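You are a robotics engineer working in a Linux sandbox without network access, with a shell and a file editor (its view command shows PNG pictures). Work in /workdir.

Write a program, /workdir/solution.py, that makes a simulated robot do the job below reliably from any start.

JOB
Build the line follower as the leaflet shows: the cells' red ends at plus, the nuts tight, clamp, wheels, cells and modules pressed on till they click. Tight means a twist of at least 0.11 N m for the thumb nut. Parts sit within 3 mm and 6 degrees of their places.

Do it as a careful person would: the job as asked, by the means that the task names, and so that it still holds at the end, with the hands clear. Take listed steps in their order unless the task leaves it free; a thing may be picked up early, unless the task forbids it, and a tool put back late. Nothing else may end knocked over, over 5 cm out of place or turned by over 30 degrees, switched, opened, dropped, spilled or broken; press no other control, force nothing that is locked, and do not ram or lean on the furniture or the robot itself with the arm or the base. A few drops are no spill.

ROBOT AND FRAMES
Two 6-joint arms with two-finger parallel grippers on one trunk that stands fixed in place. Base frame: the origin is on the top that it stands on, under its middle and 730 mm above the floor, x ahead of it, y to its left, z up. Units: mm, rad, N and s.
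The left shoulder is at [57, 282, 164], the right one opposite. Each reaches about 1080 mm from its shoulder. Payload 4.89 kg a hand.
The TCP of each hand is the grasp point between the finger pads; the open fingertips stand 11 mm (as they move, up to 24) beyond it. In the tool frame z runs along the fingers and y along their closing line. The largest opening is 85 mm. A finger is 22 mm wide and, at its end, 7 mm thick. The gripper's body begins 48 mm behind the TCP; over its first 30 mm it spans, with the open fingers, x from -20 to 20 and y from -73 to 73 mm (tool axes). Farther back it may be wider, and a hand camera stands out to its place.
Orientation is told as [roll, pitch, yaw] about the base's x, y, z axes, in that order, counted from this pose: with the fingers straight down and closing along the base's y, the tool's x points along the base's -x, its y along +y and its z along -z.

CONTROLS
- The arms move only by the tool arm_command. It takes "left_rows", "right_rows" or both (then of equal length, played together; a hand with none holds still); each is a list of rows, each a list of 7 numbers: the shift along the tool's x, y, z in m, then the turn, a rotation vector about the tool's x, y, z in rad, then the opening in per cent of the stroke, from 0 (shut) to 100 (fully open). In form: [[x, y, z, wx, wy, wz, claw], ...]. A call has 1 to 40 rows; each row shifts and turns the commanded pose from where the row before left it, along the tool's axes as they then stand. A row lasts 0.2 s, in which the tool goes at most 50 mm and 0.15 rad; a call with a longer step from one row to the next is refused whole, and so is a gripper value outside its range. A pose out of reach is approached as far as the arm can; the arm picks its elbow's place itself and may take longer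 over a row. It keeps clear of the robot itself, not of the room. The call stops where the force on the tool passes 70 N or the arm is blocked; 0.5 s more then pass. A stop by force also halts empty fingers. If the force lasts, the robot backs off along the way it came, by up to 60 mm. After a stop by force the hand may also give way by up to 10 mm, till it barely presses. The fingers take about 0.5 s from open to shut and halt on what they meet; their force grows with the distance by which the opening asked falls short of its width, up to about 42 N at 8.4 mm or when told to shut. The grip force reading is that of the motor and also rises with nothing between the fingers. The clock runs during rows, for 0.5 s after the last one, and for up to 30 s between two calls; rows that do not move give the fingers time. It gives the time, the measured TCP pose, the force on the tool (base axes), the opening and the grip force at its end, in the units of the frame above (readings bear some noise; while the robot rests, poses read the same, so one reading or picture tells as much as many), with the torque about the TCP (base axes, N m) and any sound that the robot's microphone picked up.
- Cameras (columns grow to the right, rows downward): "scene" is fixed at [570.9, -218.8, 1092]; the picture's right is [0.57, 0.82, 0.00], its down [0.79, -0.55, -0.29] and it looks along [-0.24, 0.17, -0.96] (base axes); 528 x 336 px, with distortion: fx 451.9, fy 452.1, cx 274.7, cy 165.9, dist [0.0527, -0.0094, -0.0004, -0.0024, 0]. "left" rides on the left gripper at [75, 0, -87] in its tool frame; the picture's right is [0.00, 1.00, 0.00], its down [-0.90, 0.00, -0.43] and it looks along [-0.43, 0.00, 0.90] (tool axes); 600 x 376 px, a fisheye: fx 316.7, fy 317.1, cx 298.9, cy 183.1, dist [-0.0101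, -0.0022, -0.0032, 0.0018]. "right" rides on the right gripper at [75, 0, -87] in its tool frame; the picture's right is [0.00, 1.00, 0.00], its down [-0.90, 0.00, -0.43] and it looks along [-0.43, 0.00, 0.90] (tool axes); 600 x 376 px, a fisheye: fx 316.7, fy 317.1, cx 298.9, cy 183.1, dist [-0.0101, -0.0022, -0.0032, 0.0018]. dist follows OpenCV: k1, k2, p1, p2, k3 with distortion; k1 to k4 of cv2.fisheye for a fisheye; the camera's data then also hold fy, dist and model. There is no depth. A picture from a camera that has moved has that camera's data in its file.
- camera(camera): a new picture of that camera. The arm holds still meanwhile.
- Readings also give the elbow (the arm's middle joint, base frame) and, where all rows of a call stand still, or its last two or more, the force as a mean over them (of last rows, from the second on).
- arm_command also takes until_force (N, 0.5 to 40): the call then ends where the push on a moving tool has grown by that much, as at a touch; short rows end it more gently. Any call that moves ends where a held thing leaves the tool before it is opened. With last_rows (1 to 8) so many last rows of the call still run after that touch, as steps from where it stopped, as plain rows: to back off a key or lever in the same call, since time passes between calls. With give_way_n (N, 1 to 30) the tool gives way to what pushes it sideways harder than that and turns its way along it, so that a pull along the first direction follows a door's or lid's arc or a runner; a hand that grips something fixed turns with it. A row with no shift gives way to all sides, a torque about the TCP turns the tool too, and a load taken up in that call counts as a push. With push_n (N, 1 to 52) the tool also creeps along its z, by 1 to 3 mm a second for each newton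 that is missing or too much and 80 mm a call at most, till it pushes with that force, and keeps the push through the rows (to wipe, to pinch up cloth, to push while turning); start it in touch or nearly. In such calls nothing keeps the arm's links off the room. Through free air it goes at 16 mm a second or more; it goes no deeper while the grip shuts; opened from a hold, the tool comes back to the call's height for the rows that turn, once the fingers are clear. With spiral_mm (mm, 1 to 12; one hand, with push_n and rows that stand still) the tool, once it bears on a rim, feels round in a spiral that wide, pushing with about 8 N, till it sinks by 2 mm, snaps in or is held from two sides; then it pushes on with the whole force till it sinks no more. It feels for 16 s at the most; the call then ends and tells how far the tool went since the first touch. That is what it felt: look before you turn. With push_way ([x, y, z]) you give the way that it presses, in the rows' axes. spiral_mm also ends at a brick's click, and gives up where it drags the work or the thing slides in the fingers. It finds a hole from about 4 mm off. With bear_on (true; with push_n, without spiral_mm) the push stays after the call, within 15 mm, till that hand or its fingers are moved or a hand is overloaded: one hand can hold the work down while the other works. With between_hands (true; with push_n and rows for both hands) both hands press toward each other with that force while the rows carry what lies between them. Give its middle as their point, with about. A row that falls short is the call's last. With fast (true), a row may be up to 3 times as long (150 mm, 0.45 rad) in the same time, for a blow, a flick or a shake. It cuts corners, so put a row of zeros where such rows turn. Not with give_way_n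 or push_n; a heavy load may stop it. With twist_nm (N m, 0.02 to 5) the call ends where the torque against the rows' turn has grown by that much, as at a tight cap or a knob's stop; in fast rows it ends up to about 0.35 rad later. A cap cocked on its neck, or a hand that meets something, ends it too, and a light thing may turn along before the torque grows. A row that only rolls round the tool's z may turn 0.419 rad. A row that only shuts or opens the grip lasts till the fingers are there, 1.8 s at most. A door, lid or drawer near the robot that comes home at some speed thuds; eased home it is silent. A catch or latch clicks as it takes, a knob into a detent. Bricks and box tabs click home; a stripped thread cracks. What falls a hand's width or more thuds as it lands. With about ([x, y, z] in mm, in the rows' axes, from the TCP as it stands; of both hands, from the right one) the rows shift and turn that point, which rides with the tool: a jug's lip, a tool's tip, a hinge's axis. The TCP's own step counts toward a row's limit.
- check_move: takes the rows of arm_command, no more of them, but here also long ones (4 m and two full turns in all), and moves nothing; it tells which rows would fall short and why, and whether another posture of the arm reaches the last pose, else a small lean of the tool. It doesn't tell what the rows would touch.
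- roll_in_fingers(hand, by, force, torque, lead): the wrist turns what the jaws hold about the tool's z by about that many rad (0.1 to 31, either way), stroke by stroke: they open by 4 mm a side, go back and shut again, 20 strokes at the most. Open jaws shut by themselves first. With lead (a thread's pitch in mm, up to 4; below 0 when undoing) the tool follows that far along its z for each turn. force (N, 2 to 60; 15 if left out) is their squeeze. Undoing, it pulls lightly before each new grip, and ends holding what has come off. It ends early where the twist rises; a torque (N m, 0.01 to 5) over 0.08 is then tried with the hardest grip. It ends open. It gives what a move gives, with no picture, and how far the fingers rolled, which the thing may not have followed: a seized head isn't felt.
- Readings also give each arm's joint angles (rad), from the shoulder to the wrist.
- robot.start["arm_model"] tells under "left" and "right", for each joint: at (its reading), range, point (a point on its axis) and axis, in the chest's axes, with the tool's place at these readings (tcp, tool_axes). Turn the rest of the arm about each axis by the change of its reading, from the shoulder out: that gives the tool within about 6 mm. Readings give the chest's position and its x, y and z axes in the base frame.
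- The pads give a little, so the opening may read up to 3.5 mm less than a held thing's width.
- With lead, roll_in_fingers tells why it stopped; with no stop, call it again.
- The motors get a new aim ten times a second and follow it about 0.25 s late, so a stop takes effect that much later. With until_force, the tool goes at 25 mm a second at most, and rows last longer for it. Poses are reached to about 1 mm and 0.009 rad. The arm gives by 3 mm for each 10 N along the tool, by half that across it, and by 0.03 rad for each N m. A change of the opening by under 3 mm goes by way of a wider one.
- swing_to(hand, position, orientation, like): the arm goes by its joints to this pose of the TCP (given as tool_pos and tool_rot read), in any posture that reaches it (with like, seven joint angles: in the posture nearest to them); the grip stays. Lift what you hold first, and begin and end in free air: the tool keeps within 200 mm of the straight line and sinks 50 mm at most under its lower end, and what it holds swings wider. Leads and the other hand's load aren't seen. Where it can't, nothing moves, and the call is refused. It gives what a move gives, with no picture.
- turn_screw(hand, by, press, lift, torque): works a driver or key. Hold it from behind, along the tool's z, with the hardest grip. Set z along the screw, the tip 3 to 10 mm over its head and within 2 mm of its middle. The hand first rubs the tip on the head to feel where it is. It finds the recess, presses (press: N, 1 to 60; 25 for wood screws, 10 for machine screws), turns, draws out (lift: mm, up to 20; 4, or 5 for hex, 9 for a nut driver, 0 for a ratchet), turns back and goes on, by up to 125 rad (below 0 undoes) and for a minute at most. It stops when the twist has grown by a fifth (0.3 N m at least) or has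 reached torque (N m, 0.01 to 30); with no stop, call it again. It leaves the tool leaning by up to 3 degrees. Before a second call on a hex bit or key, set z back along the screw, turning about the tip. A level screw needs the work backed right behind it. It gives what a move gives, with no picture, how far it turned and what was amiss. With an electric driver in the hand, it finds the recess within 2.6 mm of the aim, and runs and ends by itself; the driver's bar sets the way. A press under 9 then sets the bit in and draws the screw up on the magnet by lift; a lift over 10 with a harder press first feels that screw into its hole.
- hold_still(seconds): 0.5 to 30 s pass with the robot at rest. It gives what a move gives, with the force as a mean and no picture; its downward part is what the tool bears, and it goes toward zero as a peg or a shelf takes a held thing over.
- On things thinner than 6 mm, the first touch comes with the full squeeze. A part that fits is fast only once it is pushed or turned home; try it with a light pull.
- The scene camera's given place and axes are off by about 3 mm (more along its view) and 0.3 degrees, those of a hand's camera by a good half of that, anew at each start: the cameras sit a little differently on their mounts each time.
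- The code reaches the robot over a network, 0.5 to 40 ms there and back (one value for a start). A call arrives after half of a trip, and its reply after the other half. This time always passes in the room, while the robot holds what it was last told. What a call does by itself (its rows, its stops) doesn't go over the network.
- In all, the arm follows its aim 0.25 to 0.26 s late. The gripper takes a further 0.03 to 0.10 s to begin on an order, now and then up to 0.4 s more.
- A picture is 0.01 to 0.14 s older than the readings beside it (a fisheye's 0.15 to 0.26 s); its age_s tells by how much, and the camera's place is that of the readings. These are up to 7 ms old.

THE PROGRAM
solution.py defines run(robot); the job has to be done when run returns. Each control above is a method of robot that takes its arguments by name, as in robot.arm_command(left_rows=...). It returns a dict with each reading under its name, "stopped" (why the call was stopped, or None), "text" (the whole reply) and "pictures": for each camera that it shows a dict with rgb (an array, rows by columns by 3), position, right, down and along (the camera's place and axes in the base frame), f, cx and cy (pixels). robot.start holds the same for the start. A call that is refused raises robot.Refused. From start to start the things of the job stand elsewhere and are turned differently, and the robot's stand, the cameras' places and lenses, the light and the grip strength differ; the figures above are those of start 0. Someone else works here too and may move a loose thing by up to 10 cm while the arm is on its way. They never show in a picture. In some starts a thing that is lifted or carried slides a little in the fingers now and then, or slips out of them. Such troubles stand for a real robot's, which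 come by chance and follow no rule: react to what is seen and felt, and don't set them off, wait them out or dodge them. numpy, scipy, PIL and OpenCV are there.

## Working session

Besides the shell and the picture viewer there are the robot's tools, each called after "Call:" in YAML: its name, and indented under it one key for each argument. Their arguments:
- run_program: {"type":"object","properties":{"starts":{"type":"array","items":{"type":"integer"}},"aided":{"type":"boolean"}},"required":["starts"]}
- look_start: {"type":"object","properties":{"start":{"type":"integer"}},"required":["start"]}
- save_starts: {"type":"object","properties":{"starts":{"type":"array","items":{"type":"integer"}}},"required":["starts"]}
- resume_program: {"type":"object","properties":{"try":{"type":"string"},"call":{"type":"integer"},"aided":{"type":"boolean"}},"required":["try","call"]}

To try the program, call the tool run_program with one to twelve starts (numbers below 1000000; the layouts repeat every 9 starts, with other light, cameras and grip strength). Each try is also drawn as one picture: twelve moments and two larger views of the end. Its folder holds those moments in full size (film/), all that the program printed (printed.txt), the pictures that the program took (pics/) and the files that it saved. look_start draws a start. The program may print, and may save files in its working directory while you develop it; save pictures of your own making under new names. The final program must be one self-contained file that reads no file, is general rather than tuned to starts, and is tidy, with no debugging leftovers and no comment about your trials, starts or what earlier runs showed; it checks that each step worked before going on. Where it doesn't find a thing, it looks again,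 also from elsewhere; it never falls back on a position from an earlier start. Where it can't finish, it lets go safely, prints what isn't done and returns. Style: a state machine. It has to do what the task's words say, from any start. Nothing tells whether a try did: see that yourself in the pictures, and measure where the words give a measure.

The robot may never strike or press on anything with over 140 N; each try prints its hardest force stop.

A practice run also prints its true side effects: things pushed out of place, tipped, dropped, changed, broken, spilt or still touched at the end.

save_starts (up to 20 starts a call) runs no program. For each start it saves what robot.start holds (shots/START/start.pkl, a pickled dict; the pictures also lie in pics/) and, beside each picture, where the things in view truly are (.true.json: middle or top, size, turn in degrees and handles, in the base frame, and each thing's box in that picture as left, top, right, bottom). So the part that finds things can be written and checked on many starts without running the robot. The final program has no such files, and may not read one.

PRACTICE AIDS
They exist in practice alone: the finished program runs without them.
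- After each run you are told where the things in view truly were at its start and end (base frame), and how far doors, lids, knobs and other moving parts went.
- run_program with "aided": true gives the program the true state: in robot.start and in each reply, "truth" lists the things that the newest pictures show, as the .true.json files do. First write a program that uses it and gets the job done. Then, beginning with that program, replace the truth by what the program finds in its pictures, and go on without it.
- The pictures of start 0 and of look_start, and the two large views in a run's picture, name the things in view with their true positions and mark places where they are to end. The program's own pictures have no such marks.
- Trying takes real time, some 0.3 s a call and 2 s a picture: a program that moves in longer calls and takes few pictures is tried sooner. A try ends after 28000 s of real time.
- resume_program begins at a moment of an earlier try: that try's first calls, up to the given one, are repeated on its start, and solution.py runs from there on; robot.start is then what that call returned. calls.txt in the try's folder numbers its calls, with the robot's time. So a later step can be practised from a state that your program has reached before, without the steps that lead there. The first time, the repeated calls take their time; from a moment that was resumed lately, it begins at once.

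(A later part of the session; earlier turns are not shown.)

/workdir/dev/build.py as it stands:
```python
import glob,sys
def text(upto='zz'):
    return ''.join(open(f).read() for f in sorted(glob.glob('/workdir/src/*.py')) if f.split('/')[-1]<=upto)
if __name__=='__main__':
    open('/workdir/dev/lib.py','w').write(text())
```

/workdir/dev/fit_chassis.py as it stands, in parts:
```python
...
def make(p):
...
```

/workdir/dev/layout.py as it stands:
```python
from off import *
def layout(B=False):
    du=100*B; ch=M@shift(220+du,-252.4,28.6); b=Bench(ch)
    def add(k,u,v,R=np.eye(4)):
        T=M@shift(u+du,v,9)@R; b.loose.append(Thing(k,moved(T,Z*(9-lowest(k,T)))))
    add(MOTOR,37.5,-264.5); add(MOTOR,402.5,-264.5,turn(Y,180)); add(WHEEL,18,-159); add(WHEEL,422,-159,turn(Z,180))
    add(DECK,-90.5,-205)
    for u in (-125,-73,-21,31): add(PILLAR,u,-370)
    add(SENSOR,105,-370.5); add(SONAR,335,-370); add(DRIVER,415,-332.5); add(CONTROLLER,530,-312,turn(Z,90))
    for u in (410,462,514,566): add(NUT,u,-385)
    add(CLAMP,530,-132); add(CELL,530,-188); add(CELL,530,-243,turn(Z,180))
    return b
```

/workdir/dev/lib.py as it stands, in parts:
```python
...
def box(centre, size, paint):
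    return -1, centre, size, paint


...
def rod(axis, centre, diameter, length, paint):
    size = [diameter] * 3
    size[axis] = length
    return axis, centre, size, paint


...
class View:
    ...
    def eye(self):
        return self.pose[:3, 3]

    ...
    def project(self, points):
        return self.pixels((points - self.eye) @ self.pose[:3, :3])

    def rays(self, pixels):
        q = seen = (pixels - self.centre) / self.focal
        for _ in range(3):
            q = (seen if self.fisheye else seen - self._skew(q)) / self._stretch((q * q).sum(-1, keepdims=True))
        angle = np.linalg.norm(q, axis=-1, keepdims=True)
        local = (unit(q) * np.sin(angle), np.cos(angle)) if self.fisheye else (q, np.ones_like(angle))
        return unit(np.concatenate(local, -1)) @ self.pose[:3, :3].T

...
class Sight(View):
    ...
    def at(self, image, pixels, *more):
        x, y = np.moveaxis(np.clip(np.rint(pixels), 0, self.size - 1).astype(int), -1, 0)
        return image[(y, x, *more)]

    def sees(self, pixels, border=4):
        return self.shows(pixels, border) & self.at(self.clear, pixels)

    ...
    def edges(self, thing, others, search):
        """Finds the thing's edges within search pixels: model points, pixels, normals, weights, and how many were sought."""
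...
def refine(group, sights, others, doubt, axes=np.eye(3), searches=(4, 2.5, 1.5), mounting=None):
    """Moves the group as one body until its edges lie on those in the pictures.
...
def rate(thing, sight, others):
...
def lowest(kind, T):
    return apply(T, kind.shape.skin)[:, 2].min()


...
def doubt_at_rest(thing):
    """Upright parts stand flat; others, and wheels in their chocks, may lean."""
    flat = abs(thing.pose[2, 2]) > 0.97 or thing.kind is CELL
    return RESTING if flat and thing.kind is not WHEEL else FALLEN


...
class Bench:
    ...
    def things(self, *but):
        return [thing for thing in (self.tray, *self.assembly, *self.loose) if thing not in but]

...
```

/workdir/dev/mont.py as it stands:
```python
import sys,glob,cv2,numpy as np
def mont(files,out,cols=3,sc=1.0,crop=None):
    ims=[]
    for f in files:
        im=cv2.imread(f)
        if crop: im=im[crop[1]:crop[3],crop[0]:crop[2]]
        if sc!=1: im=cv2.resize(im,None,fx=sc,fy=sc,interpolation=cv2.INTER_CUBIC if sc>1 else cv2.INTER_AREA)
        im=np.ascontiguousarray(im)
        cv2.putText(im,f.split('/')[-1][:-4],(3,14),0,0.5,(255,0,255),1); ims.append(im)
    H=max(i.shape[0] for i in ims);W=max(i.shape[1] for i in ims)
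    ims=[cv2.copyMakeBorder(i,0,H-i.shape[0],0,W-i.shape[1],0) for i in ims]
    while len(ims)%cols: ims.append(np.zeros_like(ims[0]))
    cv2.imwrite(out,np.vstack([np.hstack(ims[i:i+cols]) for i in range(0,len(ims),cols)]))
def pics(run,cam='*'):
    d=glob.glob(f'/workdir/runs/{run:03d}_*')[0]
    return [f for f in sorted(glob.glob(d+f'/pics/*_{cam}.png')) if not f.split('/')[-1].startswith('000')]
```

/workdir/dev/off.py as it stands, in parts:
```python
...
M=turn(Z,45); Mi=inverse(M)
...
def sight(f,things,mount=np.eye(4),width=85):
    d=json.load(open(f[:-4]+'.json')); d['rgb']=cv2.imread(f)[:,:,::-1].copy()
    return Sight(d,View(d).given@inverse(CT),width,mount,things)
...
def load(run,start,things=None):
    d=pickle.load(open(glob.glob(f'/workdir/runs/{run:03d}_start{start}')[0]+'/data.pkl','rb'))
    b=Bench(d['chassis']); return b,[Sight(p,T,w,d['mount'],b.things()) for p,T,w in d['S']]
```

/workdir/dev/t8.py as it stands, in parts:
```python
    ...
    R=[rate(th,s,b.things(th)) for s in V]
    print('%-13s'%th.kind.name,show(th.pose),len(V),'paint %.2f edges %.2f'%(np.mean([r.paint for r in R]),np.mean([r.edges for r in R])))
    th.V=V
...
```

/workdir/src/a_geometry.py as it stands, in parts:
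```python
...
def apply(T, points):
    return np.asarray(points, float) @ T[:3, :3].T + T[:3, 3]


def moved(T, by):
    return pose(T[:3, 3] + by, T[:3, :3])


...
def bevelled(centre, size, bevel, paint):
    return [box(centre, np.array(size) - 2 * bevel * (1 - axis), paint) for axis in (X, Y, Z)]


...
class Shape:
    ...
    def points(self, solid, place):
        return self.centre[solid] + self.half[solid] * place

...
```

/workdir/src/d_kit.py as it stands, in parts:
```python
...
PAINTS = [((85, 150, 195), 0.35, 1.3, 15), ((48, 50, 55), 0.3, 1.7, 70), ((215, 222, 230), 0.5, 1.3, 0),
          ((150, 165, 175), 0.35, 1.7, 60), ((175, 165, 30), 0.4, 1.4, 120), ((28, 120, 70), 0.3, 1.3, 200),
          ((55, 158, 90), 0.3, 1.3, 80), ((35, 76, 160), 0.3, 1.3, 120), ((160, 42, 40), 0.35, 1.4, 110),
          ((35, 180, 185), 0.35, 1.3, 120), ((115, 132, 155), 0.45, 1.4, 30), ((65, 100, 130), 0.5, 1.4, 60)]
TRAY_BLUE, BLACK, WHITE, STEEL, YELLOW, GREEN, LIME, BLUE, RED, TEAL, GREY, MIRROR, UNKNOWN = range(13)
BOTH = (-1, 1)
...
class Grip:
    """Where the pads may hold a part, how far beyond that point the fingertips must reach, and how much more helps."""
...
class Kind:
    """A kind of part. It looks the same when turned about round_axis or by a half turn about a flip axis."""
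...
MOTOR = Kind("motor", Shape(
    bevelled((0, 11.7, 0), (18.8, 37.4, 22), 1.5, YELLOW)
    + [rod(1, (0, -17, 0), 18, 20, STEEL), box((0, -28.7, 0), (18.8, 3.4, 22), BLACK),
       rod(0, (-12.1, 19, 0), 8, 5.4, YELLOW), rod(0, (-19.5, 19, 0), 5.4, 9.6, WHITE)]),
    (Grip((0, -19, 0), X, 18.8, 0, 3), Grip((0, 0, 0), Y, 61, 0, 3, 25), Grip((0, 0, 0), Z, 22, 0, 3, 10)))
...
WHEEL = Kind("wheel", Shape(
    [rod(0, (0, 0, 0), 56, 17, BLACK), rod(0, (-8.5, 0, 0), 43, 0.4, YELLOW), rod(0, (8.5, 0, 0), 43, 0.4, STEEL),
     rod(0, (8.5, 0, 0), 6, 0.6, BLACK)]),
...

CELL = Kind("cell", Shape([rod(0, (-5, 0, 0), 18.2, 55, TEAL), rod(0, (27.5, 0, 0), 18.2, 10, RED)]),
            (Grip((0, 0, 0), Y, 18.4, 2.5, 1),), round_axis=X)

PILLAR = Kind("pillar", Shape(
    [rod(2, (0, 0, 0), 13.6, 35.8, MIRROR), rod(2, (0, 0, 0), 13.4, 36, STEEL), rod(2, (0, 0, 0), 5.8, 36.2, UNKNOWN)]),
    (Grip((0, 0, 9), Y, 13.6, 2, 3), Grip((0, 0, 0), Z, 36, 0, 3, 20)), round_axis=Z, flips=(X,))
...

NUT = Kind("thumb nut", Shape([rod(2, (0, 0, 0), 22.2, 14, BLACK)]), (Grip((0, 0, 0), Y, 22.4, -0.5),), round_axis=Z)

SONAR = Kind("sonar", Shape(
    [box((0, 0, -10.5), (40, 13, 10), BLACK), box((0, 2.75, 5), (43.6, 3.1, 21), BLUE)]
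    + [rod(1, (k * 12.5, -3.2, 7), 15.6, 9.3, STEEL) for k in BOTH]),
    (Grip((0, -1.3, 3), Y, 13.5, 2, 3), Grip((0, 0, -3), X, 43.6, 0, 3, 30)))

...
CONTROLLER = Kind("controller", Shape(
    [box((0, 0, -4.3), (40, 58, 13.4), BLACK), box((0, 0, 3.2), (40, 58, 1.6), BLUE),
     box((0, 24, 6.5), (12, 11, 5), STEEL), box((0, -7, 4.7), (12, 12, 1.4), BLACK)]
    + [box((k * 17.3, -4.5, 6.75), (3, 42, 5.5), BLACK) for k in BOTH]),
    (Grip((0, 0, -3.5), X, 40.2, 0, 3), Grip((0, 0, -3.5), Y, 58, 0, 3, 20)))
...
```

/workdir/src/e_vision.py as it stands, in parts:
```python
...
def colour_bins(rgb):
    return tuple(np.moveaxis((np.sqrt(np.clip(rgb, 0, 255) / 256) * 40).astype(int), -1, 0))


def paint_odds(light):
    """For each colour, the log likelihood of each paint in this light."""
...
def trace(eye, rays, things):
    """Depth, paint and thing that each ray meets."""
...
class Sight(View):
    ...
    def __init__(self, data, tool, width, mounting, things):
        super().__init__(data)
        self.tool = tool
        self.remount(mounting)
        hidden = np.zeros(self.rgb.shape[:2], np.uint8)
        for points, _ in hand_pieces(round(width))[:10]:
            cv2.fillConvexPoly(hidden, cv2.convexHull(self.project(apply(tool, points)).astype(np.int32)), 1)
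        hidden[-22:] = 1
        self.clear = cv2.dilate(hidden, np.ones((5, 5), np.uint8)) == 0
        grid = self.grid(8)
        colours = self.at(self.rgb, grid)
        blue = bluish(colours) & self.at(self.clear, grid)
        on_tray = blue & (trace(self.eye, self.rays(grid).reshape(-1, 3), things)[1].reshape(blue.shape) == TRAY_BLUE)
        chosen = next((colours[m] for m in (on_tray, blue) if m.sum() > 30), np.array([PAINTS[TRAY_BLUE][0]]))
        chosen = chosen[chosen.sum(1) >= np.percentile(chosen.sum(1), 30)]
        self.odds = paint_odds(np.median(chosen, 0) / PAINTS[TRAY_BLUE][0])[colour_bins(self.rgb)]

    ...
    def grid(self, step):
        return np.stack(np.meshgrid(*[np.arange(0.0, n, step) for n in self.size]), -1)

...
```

View /workdir/v/a.png

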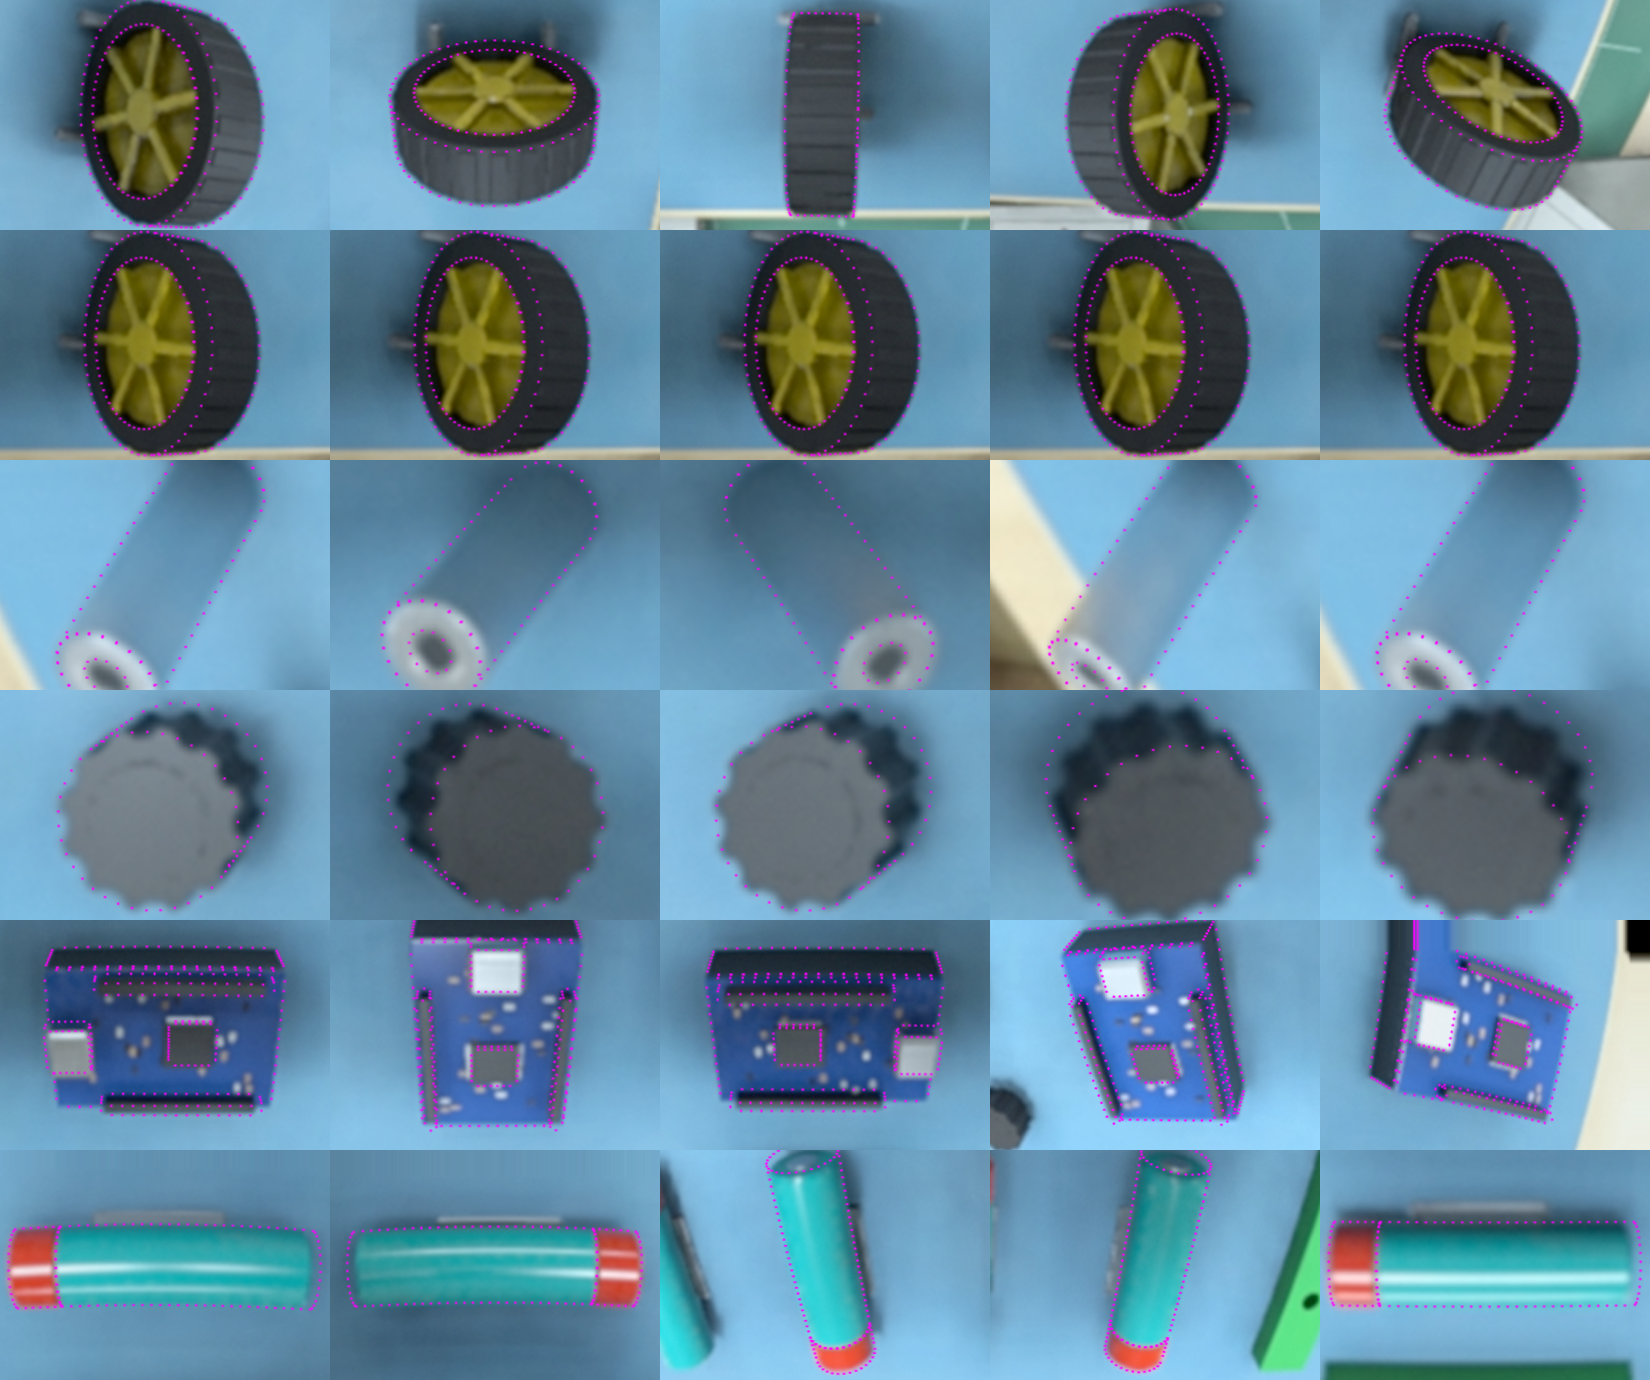

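```bash
cd /workdir/dev; export OMP_NUM_THREADS=1; sed -i 's/add(MOTOR,37.5,-264.5); add(MOTOR,402.5,/add(MOTOR,30,-264.5); add(MOTOR,410,/' layout.py; python -c "
import json
print({t['name']:t['size'] for t in json.load(open('/workdir/shots/0/pics/000_scene.true.json'))['things']})"
cat > pfit.py <<'E'
from layout import *
from scipy.optimize import least_squares
def data():
    b=layout(1); m=np.load('m2.npy'); out=[(b,[sight(f,b.things(),m) for f in pics(7)])]
    for t in b.loose: t.pose=moved(t.pose,M[:3,:3]@[-.8,-.4,0])
    for s in (1,3,5,8):
        c,S=load(17,s); b=layout(s%9 in (2,5)); b.tray.pose=b.chassis.pose=c.chassis.pose; out.append((b,S))
    return out
def views(th,S,d=260): return [s for s in S if s.sees(s.project(apply(th.pose,th.kind.shape.skin[::7]))).mean()>.8 and np.linalg.norm(s.eye-th.place)<d]
def pfit(kind,make,p0,D,sig=1.0):
    names=list(p0); p=np.array([p0[k] for k in names],float); P0=p.copy()
    mk=lambda p: Shape(make(**dict(zip(names,p))))
    for search in (3,2,1.5,1.5):
        kind.shape=mk(p); obs=[]
        for b,S in D:
            for th in b.loose:
                if th.kind is kind:
                    V=views(th,S)
                    if len(V)<2: continue
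                    th.pose=moved(th.pose,Z*(b.ground-lowest(kind,th.pose)))
                    refine([th],V,b.things(th),np.array(doubt_at_rest(th))*[1,1,.1,1,1,1],searches=(search,))
                    obs.append((th,[(s,s.edges(th,b.things(th),search)) for s in V]))
        def res(x):
            sh=mk(x[:len(p)]); r=[(x[:len(p)]-P0)/sig*.5]
            for i,(th,E) in enumerate(obs):
                d=x[len(p)+2*i:][:2]; T=moved(th.pose,np.r_[d,0])
                for s,(sp,_,px,n,w,_) in E:
                    if len(w): r.append(((s.project(apply(T,sh.points(sp[:,0].astype(int),sp[:,1:])))-px)*n).sum(1)*np.sqrt(w))
            return np.concatenate(r)
        o=least_squares(res,np.r_[p,np.zeros(2*len(obs))],loss='cauchy',f_scale=.6,max_nfev=8,diff_step=None); p=o.x[:len(p)]
        for i,(th,E) in enumerate(obs): th.pose=moved(th.pose,np.r_[o.x[len(p)+2*i:][:2],0])
    kind.shape=mk(p)
    print(kind.name,dict(zip(names,p.round(2).tolist())),'rms %.2f'%np.median(np.abs(o.fun)),'edges %.2f'%np.mean([rate(th,s,[]).edges for th,E in obs for s,_ in E]))
    print('   ',[tuple((Mi@th.pose)[:2,3].round(1).tolist()) for th,_ in obs][:10])
if __name__=='__main__':
    D=data()
    pfit(CELL,lambda d,a,b,c:[rod(0,((b-a)/2,0,0),d,a+b,TEAL),rod(0,((b+a)/2,0,0),d,a-b,RED),rod(0,(0,0,0),c,65,STEEL)],dict(d=18.2,a=31.5,b=21.5,c=8),D)
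    pfit(NUT,lambda d,z0,z1:[rod(2,(0,0,(z0+z1)/2),d,z1-z0,BLACK),rod(2,(0,0,-4),12,6,BLACK)],dict(d=21.8,z0=-3.5,z1=7),D)
    pfit(CONTROLLER,lambda w,l,zb,uw,u0,u1,uz,cy,cw,rx,rw,r0,r1,rz:[box((0,0,(zb-1.6-11)/2),(w,l,zb-1.6+11),BLACK),box((0,0,zb-.8),(w,l,1.6),BLUE),box((0,(u0+u1)/2,(zb+uz)/2),(uw,u1-u0,uz-zb),STEEL),box((0,cy,zb+.7),(cw,cw,1.4),BLACK)]+[box((k*rx,(r0+r1)/2,(zb+rz)/2),(rw,r1-r0,rz-zb),BLACK) for k in BOTH],dict(w=40,l=58,zb=4,uw=12,u0=18.5,u1=29.5,uz=9,cy=-7,cw=12,rx=17.3,rw=3,r0=-25.5,r1=16.5,rz=9.5),D)
    pfit(PILLAR,lambda d,h,e:[rod(2,(0,0,0),d,35.8,MIRROR),rod(2,(0,0,0),d-.2,36,STEEL),rod(2,(0,0,0),h,36.2,BLACK)],dict(d=13.6,h=5.5,e=0),D)
    pfit(SONAR,lambda w,d,h,by,bt,bw,top,ex,ed,e0,ez:[box((0,0,-15.5+h/2),(w,d,h),BLACK),box((0,by,(top-15.5+h)/2),(bw,bt,top+15.5-h),BLUE)]+[rod(1,(k*ex,(e0+by)/2,ez),ed,by-e0,STEEL) for k in BOTH],dict(w=40,d=13,h=10,by=2.75,bt=3.1,bw=43.6,top=15.5,ex=12.5,ed=15.6,e0=-7.85,ez=7),D)
    pfit(WHEEL,lambda d,w,y,g:[rod(0,(0,0,0),d,w,BLACK),rod(0,(-w/2,0,0),y,.4,YELLOW),rod(0,(w/2,0,0),g,.4,STEEL),rod(0,(w/2,0,0),6,.6,BLACK)],dict(d=56,w=17,y=43,g=43),D)
    pfit(MOTOR,lambda w,h,y0,y1,cd,e,sy,sl:bevelled((0,(y0+y1)/2,0),(w,y1-y0,h),1.5,YELLOW)+[rod(1,(0,-17,0),cd,20,STEEL),box((0,(e-27)/2,0),(w,-27-e,h),BLACK),rod(0,(-12.1,sy,0),8,5.4,YELLOW),rod(0,((-14.7-sl)/2,sy,0),5.4,sl-14.7,WHITE)],dict(w=18.8,h=22,y0=-7,y1=30.4,cd=18,e=-30.4,sy=19,sl=24.3),D)
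E
time python pfit.py
```

```text
{'drive motor': [61.0, 22.0, 34.0], 'top deck': [90.0, 168.0, 15.0], 'deck pillar': [14.0, 14.0, 36.0], 'motor clamp': [80.0, 18.0, 10.0], 'drive wheel': [56.0, 56.0, 18.0], 'robot cell': [65.0, 18.0, 18.0], 'line sensor': [56.0, 24.0, 13.0], 'thumb nut': [23.0, 23.0, 14.0]}
cell {'d': 17.69, 'a': 31.17, 'b': 21.75, 'c': 8.41} rms 0.28 edges 0.84
    [(628.9, -188.4), (629.4, -243.5), (530.9, -188.2), (531.4, -243.3), (528.9, -187.7), (529.2, -242.9), (630.1, -186.8), (630.5, -242.2), (530.9, -187.0), (531.5, -242.1)]
thumb nut {'d': 22.33, 'z0': -3.25, 'z1': 6.21} rms 0.33 edges 0.88
    [(509.3, -385.6), (561.3, -385.6), (613.2, -385.6), (665.1, -385.6), (463.0, -384.8), (460.5, -384.6), (561.8, -383.8), (462.8, -383.9)]
controller {'w': 39.76, 'l': 57.55, 'zb': 3.99, 'uw': 10.79, 'u0': 18.98, 'u1': 28.02, 'uz': 11.13, 'cy': -6.59, 'cw': 12.19, 'rx': 17.03, 'rw': 2.82, 'r0': -23.97, 'r1': 15.53, 'rz': 8.29} rms 0.26 edges 0.70
    [(629.1, -312.6), (530.9, -312.3), (528.5, -311.9), (629.8, -311.0), (530.8, -311.3)]
pillar {'d': 13.5, 'h': 5.16, 'e': 0.0} rms 0.30 edges 0.56
    [(-25.7, -370.5), (26.1, -370.6), (78.2, -370.7), (130.2, -370.6), (-20.3, -369.4), (78.5, -368.2), (-20.7, -368.3)]
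sonar {'w': 39.66, 'd': 15.41, 'h': 10.18, 'by': 4.04, 'bt': 2.65, 'bw': 43.23, 'top': 17.29, 'ex': 12.5, 'ed': 15.78, 'e0': -6.95, 'ez': 6.66} rms 0.25 edges 0.79
    [(434.2, -370.7), (335.7, -370.3), (333.4, -370.2), (434.5, -369.2), (335.4, -369.4)]
wheel {'d': 54.96, 'w': 17.14, 'y': 41.81, 'g': 42.56} rms 0.21 edges 0.88
    [(116.7, -159.9), (521.7, -159.8)]
motor {'w': 18.58, 'h': 22.19, 'y0': -6.91, 'y1': 29.89, 'cd': 18.19, 'e': -30.17, 'sy': 19.06, 'sl': 23.57} rms 0.34 edges 0.66
    [(129.1, -264.7), (509.2, -264.7), (31.4, -264.3), (411.4, -264.5), (29.1, -264.3), (409.1, -263.8), (130.0, -263.0), (510.2, -263.2), (31.1, -263.4), (411.2, -263.1)]
real	1m17.531s
user	1m13.829s
sys	0m3.332s
```

```bash
cd /workdir; python - <<'E'
p='/workdir/src/d_kit.py'; s=open(p).read()
def rep(a,b):
    global s
    assert a in s,a; s=s.replace(a,b)
rep('''bevelled((0, 11.7, 0), (18.8, 37.4, 22), 1.5, YELLOW)
    + [rod(1, (0, -17, 0), 18, 20, STEEL), box((0, -28.7, 0), (18.8, 3.4, 22), BLACK),
       rod(0, (-12.1, 19, 0), 8, 5.4, YELLOW), rod(0, (-19.5, 19, 0), 5.4, 9.6, WHITE)]),''','''bevelled((0, 11.5, 0), (18.7, 37, 22), 1.5, YELLOW)
    + [rod(1, (0, -17, 0), 18.2, 20, STEEL), box((0, -28.6, 0), (18.7, 3.2, 22), BLACK),
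       rod(0, (-12.1, 19, 0), 8, 5.4, YELLOW), rod(0, (-19.2, 19, 0), 5.4, 9, WHITE)]),''')
rep('''[rod(0, (0, 0, 0), 56, 17, BLACK), rod(0, (-8.5, 0, 0), 43, 0.4, YELLOW), rod(0, (8.5, 0, 0), 43, 0.4, STEEL),''','''[rod(0, (0, 0, 0), 55.3, 17, BLACK), rod(0, (-8.5, 0, 0), 42, 0.4, YELLOW), rod(0, (8.5, 0, 0), 42.5, 0.4, STEEL),''')
rep('''CELL = Kind("cell", Shape([rod(0, (-5, 0, 0), 18.2, 55, TEAL), rod(0, (27.5, 0, 0), 18.2, 10, RED)]),
            (Grip''','''CELL = Kind("cell", Shape(
    [rod(0, (-4.7, 0, 0), 17.9, 53, TEAL), rod(0, (26.5, 0, 0), 17.9, 9.4, RED), rod(0, (0, 0, 0), 8.4, 65, STEEL)]),
    (Grip''')
rep("rod(2, (0, 0, 0), 5.8, 36.2, UNKNOWN)","rod(2, (0, 0, 0), 5.2, 36.2, BLACK)")
rep('''NUT = Kind("thumb nut", Shape([rod(2, (0, 0, 0), 22.2, 14, BLACK)]), (Grip''','''NUT = Kind("thumb nut", Shape([rod(2, (0, 0, 1.5), 22.3, 9.5, BLACK), rod(2, (0, 0, -0.1), 12, 13.8, BLACK)]),
           (Grip''')
rep('''[box((0, 0, -10.5), (40, 13, 10), BLACK), box((0, 2.75, 5), (43.6, 3.1, 21), BLUE)]
    + [rod(1, (k * 12.5, -3.2, 7), 15.6, 9.3, STEEL) for k in BOTH]),
    (Grip((0, -1.3, 3), Y''','''[box((0, 0, -10.4), (39.7, 15.4, 10.2), BLACK), box((0, 4, 6), (43.2, 2.7, 22.6), BLUE)]
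    + [rod(1, (k * 12.5, -1.5, 6.7), 15.8, 11, STEEL) for k in BOTH]),
    (Grip((0, -1, 3), Y''')
rep('''[box((0, 0, -4.3), (40, 58, 13.4), BLACK), box((0, 0, 3.2), (40, 58, 1.6), BLUE),
     box((0, 24, 6.5), (12, 11, 5), STEEL), box((0, -7, 4.7), (12, 12, 1.4), BLACK)]
    + [box((k * 17.3, -4.5, 6.75), (3, 42, 5.5), BLACK) for k in BOTH]),''','''[box((0, 0, -4.3), (39.8, 57.6, 13.4), BLACK), box((0, 0, 3.2), (39.8, 57.6, 1.6), BLUE),
     box((0, 23.5, 7.5), (10.8, 9, 7), STEEL), box((0, -6.6, 4.7), (12.2, 12.2, 1.4), BLACK)]
    + [box((k * 17, -4.2, 6.15), (2.8, 39.5, 4.3), BLACK) for k in BOTH]),''')
open(p,'w').write(s)
p='/workdir/src/e_vision.py'; s=open(p).read()
rep('''        self.odds = paint_odds(np.median(chosen, 0) / PAINTS[TRAY_BLUE][0])[colour_bins(self.rgb)]''','''        self.light = np.median(chosen, 0) / PAINTS[TRAY_BLUE][0]
        self.odds = paint_odds(self.light)[colour_bins(self.rgb)]''')
open(p,'w').write(s)
E
python dev/build.py; cd dev; export OMP_NUM_THREADS=1; cat > t9.py <<'E'
from pfit import *
D=data()
for s in (2,4,7):
    c,S=load(17,s); b=layout(s%9 in (2,5)); b.tray.pose=b.chassis.pose=c.chassis.pose; D.append((b,S))
out={}
for di,(b,S) in enumerate(D):
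    for th in b.loose:
        V=views(th,S,330)
        if V: refine([th],V,b.things(th),doubt_at_rest(th),searches=(4,2.5,1.5))
    T=b.things()
    for s in S[::(3 if di==0 else 1)]:
        g=s.grid(2); _,paint,owner=(a.reshape(g.shape[:2]) for a in trace(s.eye,s.rays(g).reshape(-1,3),T))
        key=(owner*20+paint).astype(np.float32); k=np.ones((3,3),np.uint8)
        ok=(cv2.erode(key,k)==cv2.dilate(key,k))&s.clear[::2,::2]&(owner>=0)
        rgb=s.rgb[::2,::2]
        for kk in np.unique(key[ok]).astype(int):
            px=rgb[ok&(key==kk)]; px=px[np.random.permutation(len(px))[:(400 if kk==0 else 40)]]
            out.setdefault((T[kk//20].kind.name,kk%20),[]).append(np.c_[px,np.tile(s.light,(len(px),1))])
out={k:np.concatenate(v) for k,v in out.items()}
pickle.dump(out,open('paints.pkl','wb'))
names='TRAY_BLUE BLACK WHITE STEEL YELLOW GREEN LIME BLUE RED TEAL GREY MIRROR UNKNOWN'.split()
for k in sorted(out,key=lambda k:k[1]):
    v=out[k]; c=v[:,:3]/v[:,3:]; o=np.argsort(c.sum(1)); n=len(o)
    print('%-10s %-13s %5d'%(names[k[1]],k[0],n),*[np.median(c[o[int(a*n):int(b*n)+1]],0).round().astype(int) for a,b in ((0,.04),(.1,.3),(.4,.6),(.7,.9),(.96,1))])
L=np.concatenate(list(out.values()))[:,3:]; print(np.percentile(L,[1,50,99],axis=0))
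E
python t9.py
```

```text
TRAY_BLUE  tray          45200 [38 65 86] [ 60 109 144] [ 80 142 185] [ 90 158 205] [100 174 224]
BLACK      wheel          4032 [11 15 18] [17 21 24] [26 31 35] [39 46 51] [54 63 70]
BLACK      top deck        672 [24 28 29] [38 44 44] [49 56 57] [63 71 72] [106 119 119]
BLACK      chassis        3106 [23  5  5] [29 22 25] [53 55 60] [76 88 96] [106 125 136]
BLACK      motor           600 [ 8 15 22] [19 29 38] [43 53 61] [77 90 96] [205 221 200]
BLACK      pillar           35 [24 29 32] [35 42 47] [48 58 64] [66 79 89] [72 86 96]
BLACK      line sensor    1417 [11 19 26] [13 23 31] [15 26 35] [18 31 40] [23 37 48]
BLACK      sonar          2025 [10 14 18] [16 25 34] [19 29 38] [24 35 45] [44 55 67]
BLACK      motor driver   2315 [16 12 15] [22 22 27] [25 30 38] [42 47 53] [75 78 86]
BLACK      thumb nut      6613 [12 18 24] [17 25 32] [48 56 62] [62 73 81] [ 86 100 109]
BLACK      controller     1355 [10 16 25] [17 27 36] [20 32 43] [68 80 90] [ 80  96 108]
WHITE      motor           389 [117 137 135] [148 169 172] [164 187 194] [193 218 227] [219 252 271]
WHITE      top deck       2215 [ 97 113 118] [162 191 200] [177 206 219] [194 222 233] [210 236 250]
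WHITE      chassis        2952 [59 31 32] [88 73 77] [147 154 163] [181 202 214] [216 240 257]
STEEL      motor          3680 [13 20 24] [45 71 83] [ 93 109 121] [134 157 171] [226 250 267]
STEEL      pillar          318 [118 135 145] [131 149 159] [153 178 193] [189 215 224] [211 220 224]
STEEL      sonar          1011 [54 71 84] [ 94 115 135] [134 157 173] [182 213 231] [220 258 284]
STEEL      wheel          2997 [ 76  96 110] [ 92 114 129] [104 128 142] [118 142 158] [148 180 197]
STEEL      controller      832 [ 71 120 155] [138 173 201] [201 237 253] [237 261 277] [233 290 334]
STEEL      cell             93 [33 59 79] [37 65 88] [ 45  77 104] [ 50  85 113] [ 99 124 148]
YELLOW     motor          3977 [65 68 23] [ 98 100  34] [164 160  16] [205 216  74] [223 236 208]
YELLOW     wheel           493 [3 2 0] [29 27  0] [56 54 17] [81 79 36] [108 109  48]
GREEN      line sensor    2095 [20 78 48] [ 24 117  64] [ 28 131  71] [ 36 132  76] [ 84 153 109]
LIME       clamp          1439 [10 58 35] [ 27 108  59] [ 56 190  96] [ 62 198 103] [ 76 201 115]
BLUE       sonar          2179 [13 37 77] [17 44 91] [19 48 98] [ 27  59 113] [ 41  81 165]
BLUE       controller     1106 [ 20  57 120] [ 38  82 171] [ 50  93 184] [ 94 125 192] [160 194 240]
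RED        chassis        3520 [69  6  3] [115  31  30] [163  54  53] [187  74  75] [195 105 112]
RED        motor driver    689 [86 18 20] [130  27  30] [140  42  44] [149  55  59] [168 106 111]
RED        cell           1294 [76 26 31] [137  36  29] [175  45  32] [203  55  40] [209 151 162]
TEAL       cell           2042 [10 76 84] [ 23 127 133] [ 29 172 179] [ 38 192 202] [115 218 232]
GREY       tray           3488 [35 37 46] [52 70 84] [ 97 117 132] [125 150 168] [147 175 197]
MIRROR     pillar         5210 [32 61 83] [ 46  83 110] [ 55  95 127] [ 60 108 145] [ 71 118 155]
UNKNOWN    top deck        112 [20 33 42] [34 54 69] [39 62 81] [48 75 96] [ 63  94 113]
UNKNOWN    chassis        2818 [71 18 18] [96 34 40] [94 66 81] [102 113 124] [177 201 217]
UNKNOWN    clamp            26 [ 0 21  2] [ 2 20  3] [ 1 32  5] [ 5 47 13] [12 54 16]
[[0.94 0.89 0.78]
 [1.16 1.07 1.02]
 [1.54 1.29 1.17]]
```

```bash
cd /workdir/dev; export OMP_NUM_THREADS=1; cat > t10.py <<'E'
from off import *
from scipy.optimize import minimize
out=pickle.load(open('paints.pkl','rb'))
names='TRAY_BLUE BLACK WHITE STEEL YELLOW GREEN LIME BLUE RED TEAL GREY MIRROR UNKNOWN'.split()
rg=np.random.default_rng(0); n=6000; U=rg.uniform(0,1,(n,2)); N=rg.normal(0,1,(n,6))
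def table(p):
    colour,dark,bright,glare=p[:3],p[3],p[4],p[5]
    shade=dark+(bright-dark)*U[:,:1]
    seen=colour*shade*(1+.05*N[:,:3])+glare*np.array([.87,1,1.06])*U[:,1:]**4
    t=np.zeros((40,40,40),np.float32); np.add.at(t,colour_bins(seen+3*N[:,3:]),40**3/n)
    return np.log(np.minimum(gaussian_filter(t,.8),300)+.7)
for i,name in enumerate(names[:12]):
    parts=[v[(v[:,:3]<250).all(1)] for k,v in out.items() if k[1]==i and len(v)>200 and not (name=='WHITE' and k[0]=='chassis')]
    c=np.concatenate([(v[:,:3]/v[:,3:])[rg.integers(0,len(v),600)] for v in parts]); B=colour_bins(c)
    P=PAINTS[i]; p0=np.r_[P[0],P[1],P[3]]
    full=lambda x: np.r_[x[:4],1.25,x[4]]
    f=lambda x: -table(full(np.abs(x*p0s)))[B].mean()
    p0s=np.maximum(p0,[0,0,0,0,40]); x=np.ones(5)
    for _ in range(2): x=minimize(f,x,method='Nelder-Mead',options=dict(initial_simplex=np.vstack([x,x+.2*np.eye(5)]),maxfev=200)).x
    print('%-10s'%name,full(np.abs(x*p0s)),'%.2f -> %.2f'%(-f(p0/p0s),-f(x)))
E
time python t10.py
```

```text
TRAY_BLUE  [ 78.29 138.55 182.37   0.37   1.25  11.59] 5.47 -> 5.54
BLACK      [19.02 25.85 33.09  0.53  1.25 90.16] 3.78 -> 4.69
WHITE      [160.77 184.87 191.59   0.59   1.25  47.18] 4.62 -> 5.58
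STEEL      [127.36 153.43 173.21   0.42   1.25 124.8 ] 4.26 -> 4.76
YELLOW     [152.14 144.12   5.47   0.06   1.25  70.97] 1.64 -> 3.08
GREEN      [ 24.65 111.85  59.78   0.76   1.25  65.56] 4.61 -> 5.25
LIME       [ 47.69 167.48  85.5    0.34   1.25  29.59] 3.97 -> 4.94
BLUE       [ 29.23  70.16 149.71   0.47   1.25 133.33] 4.37 -> 4.62
RED        [153.73  35.3   31.68   0.52   1.25  82.2 ] 3.68 -> 3.93
TEAL       [ 22.21 155.62 163.14   0.49   1.25 124.93] 3.76 -> 4.41
GREY       [108.67 132.82 152.87   0.27   1.25  45.87] 4.80 -> 5.15
MIRROR     [ 51.49  91.73 124.2    0.58   1.25  55.19] 4.81 -> 5.54
real	0m25.598s
user	0m24.981s
sys	0m0.142s
```

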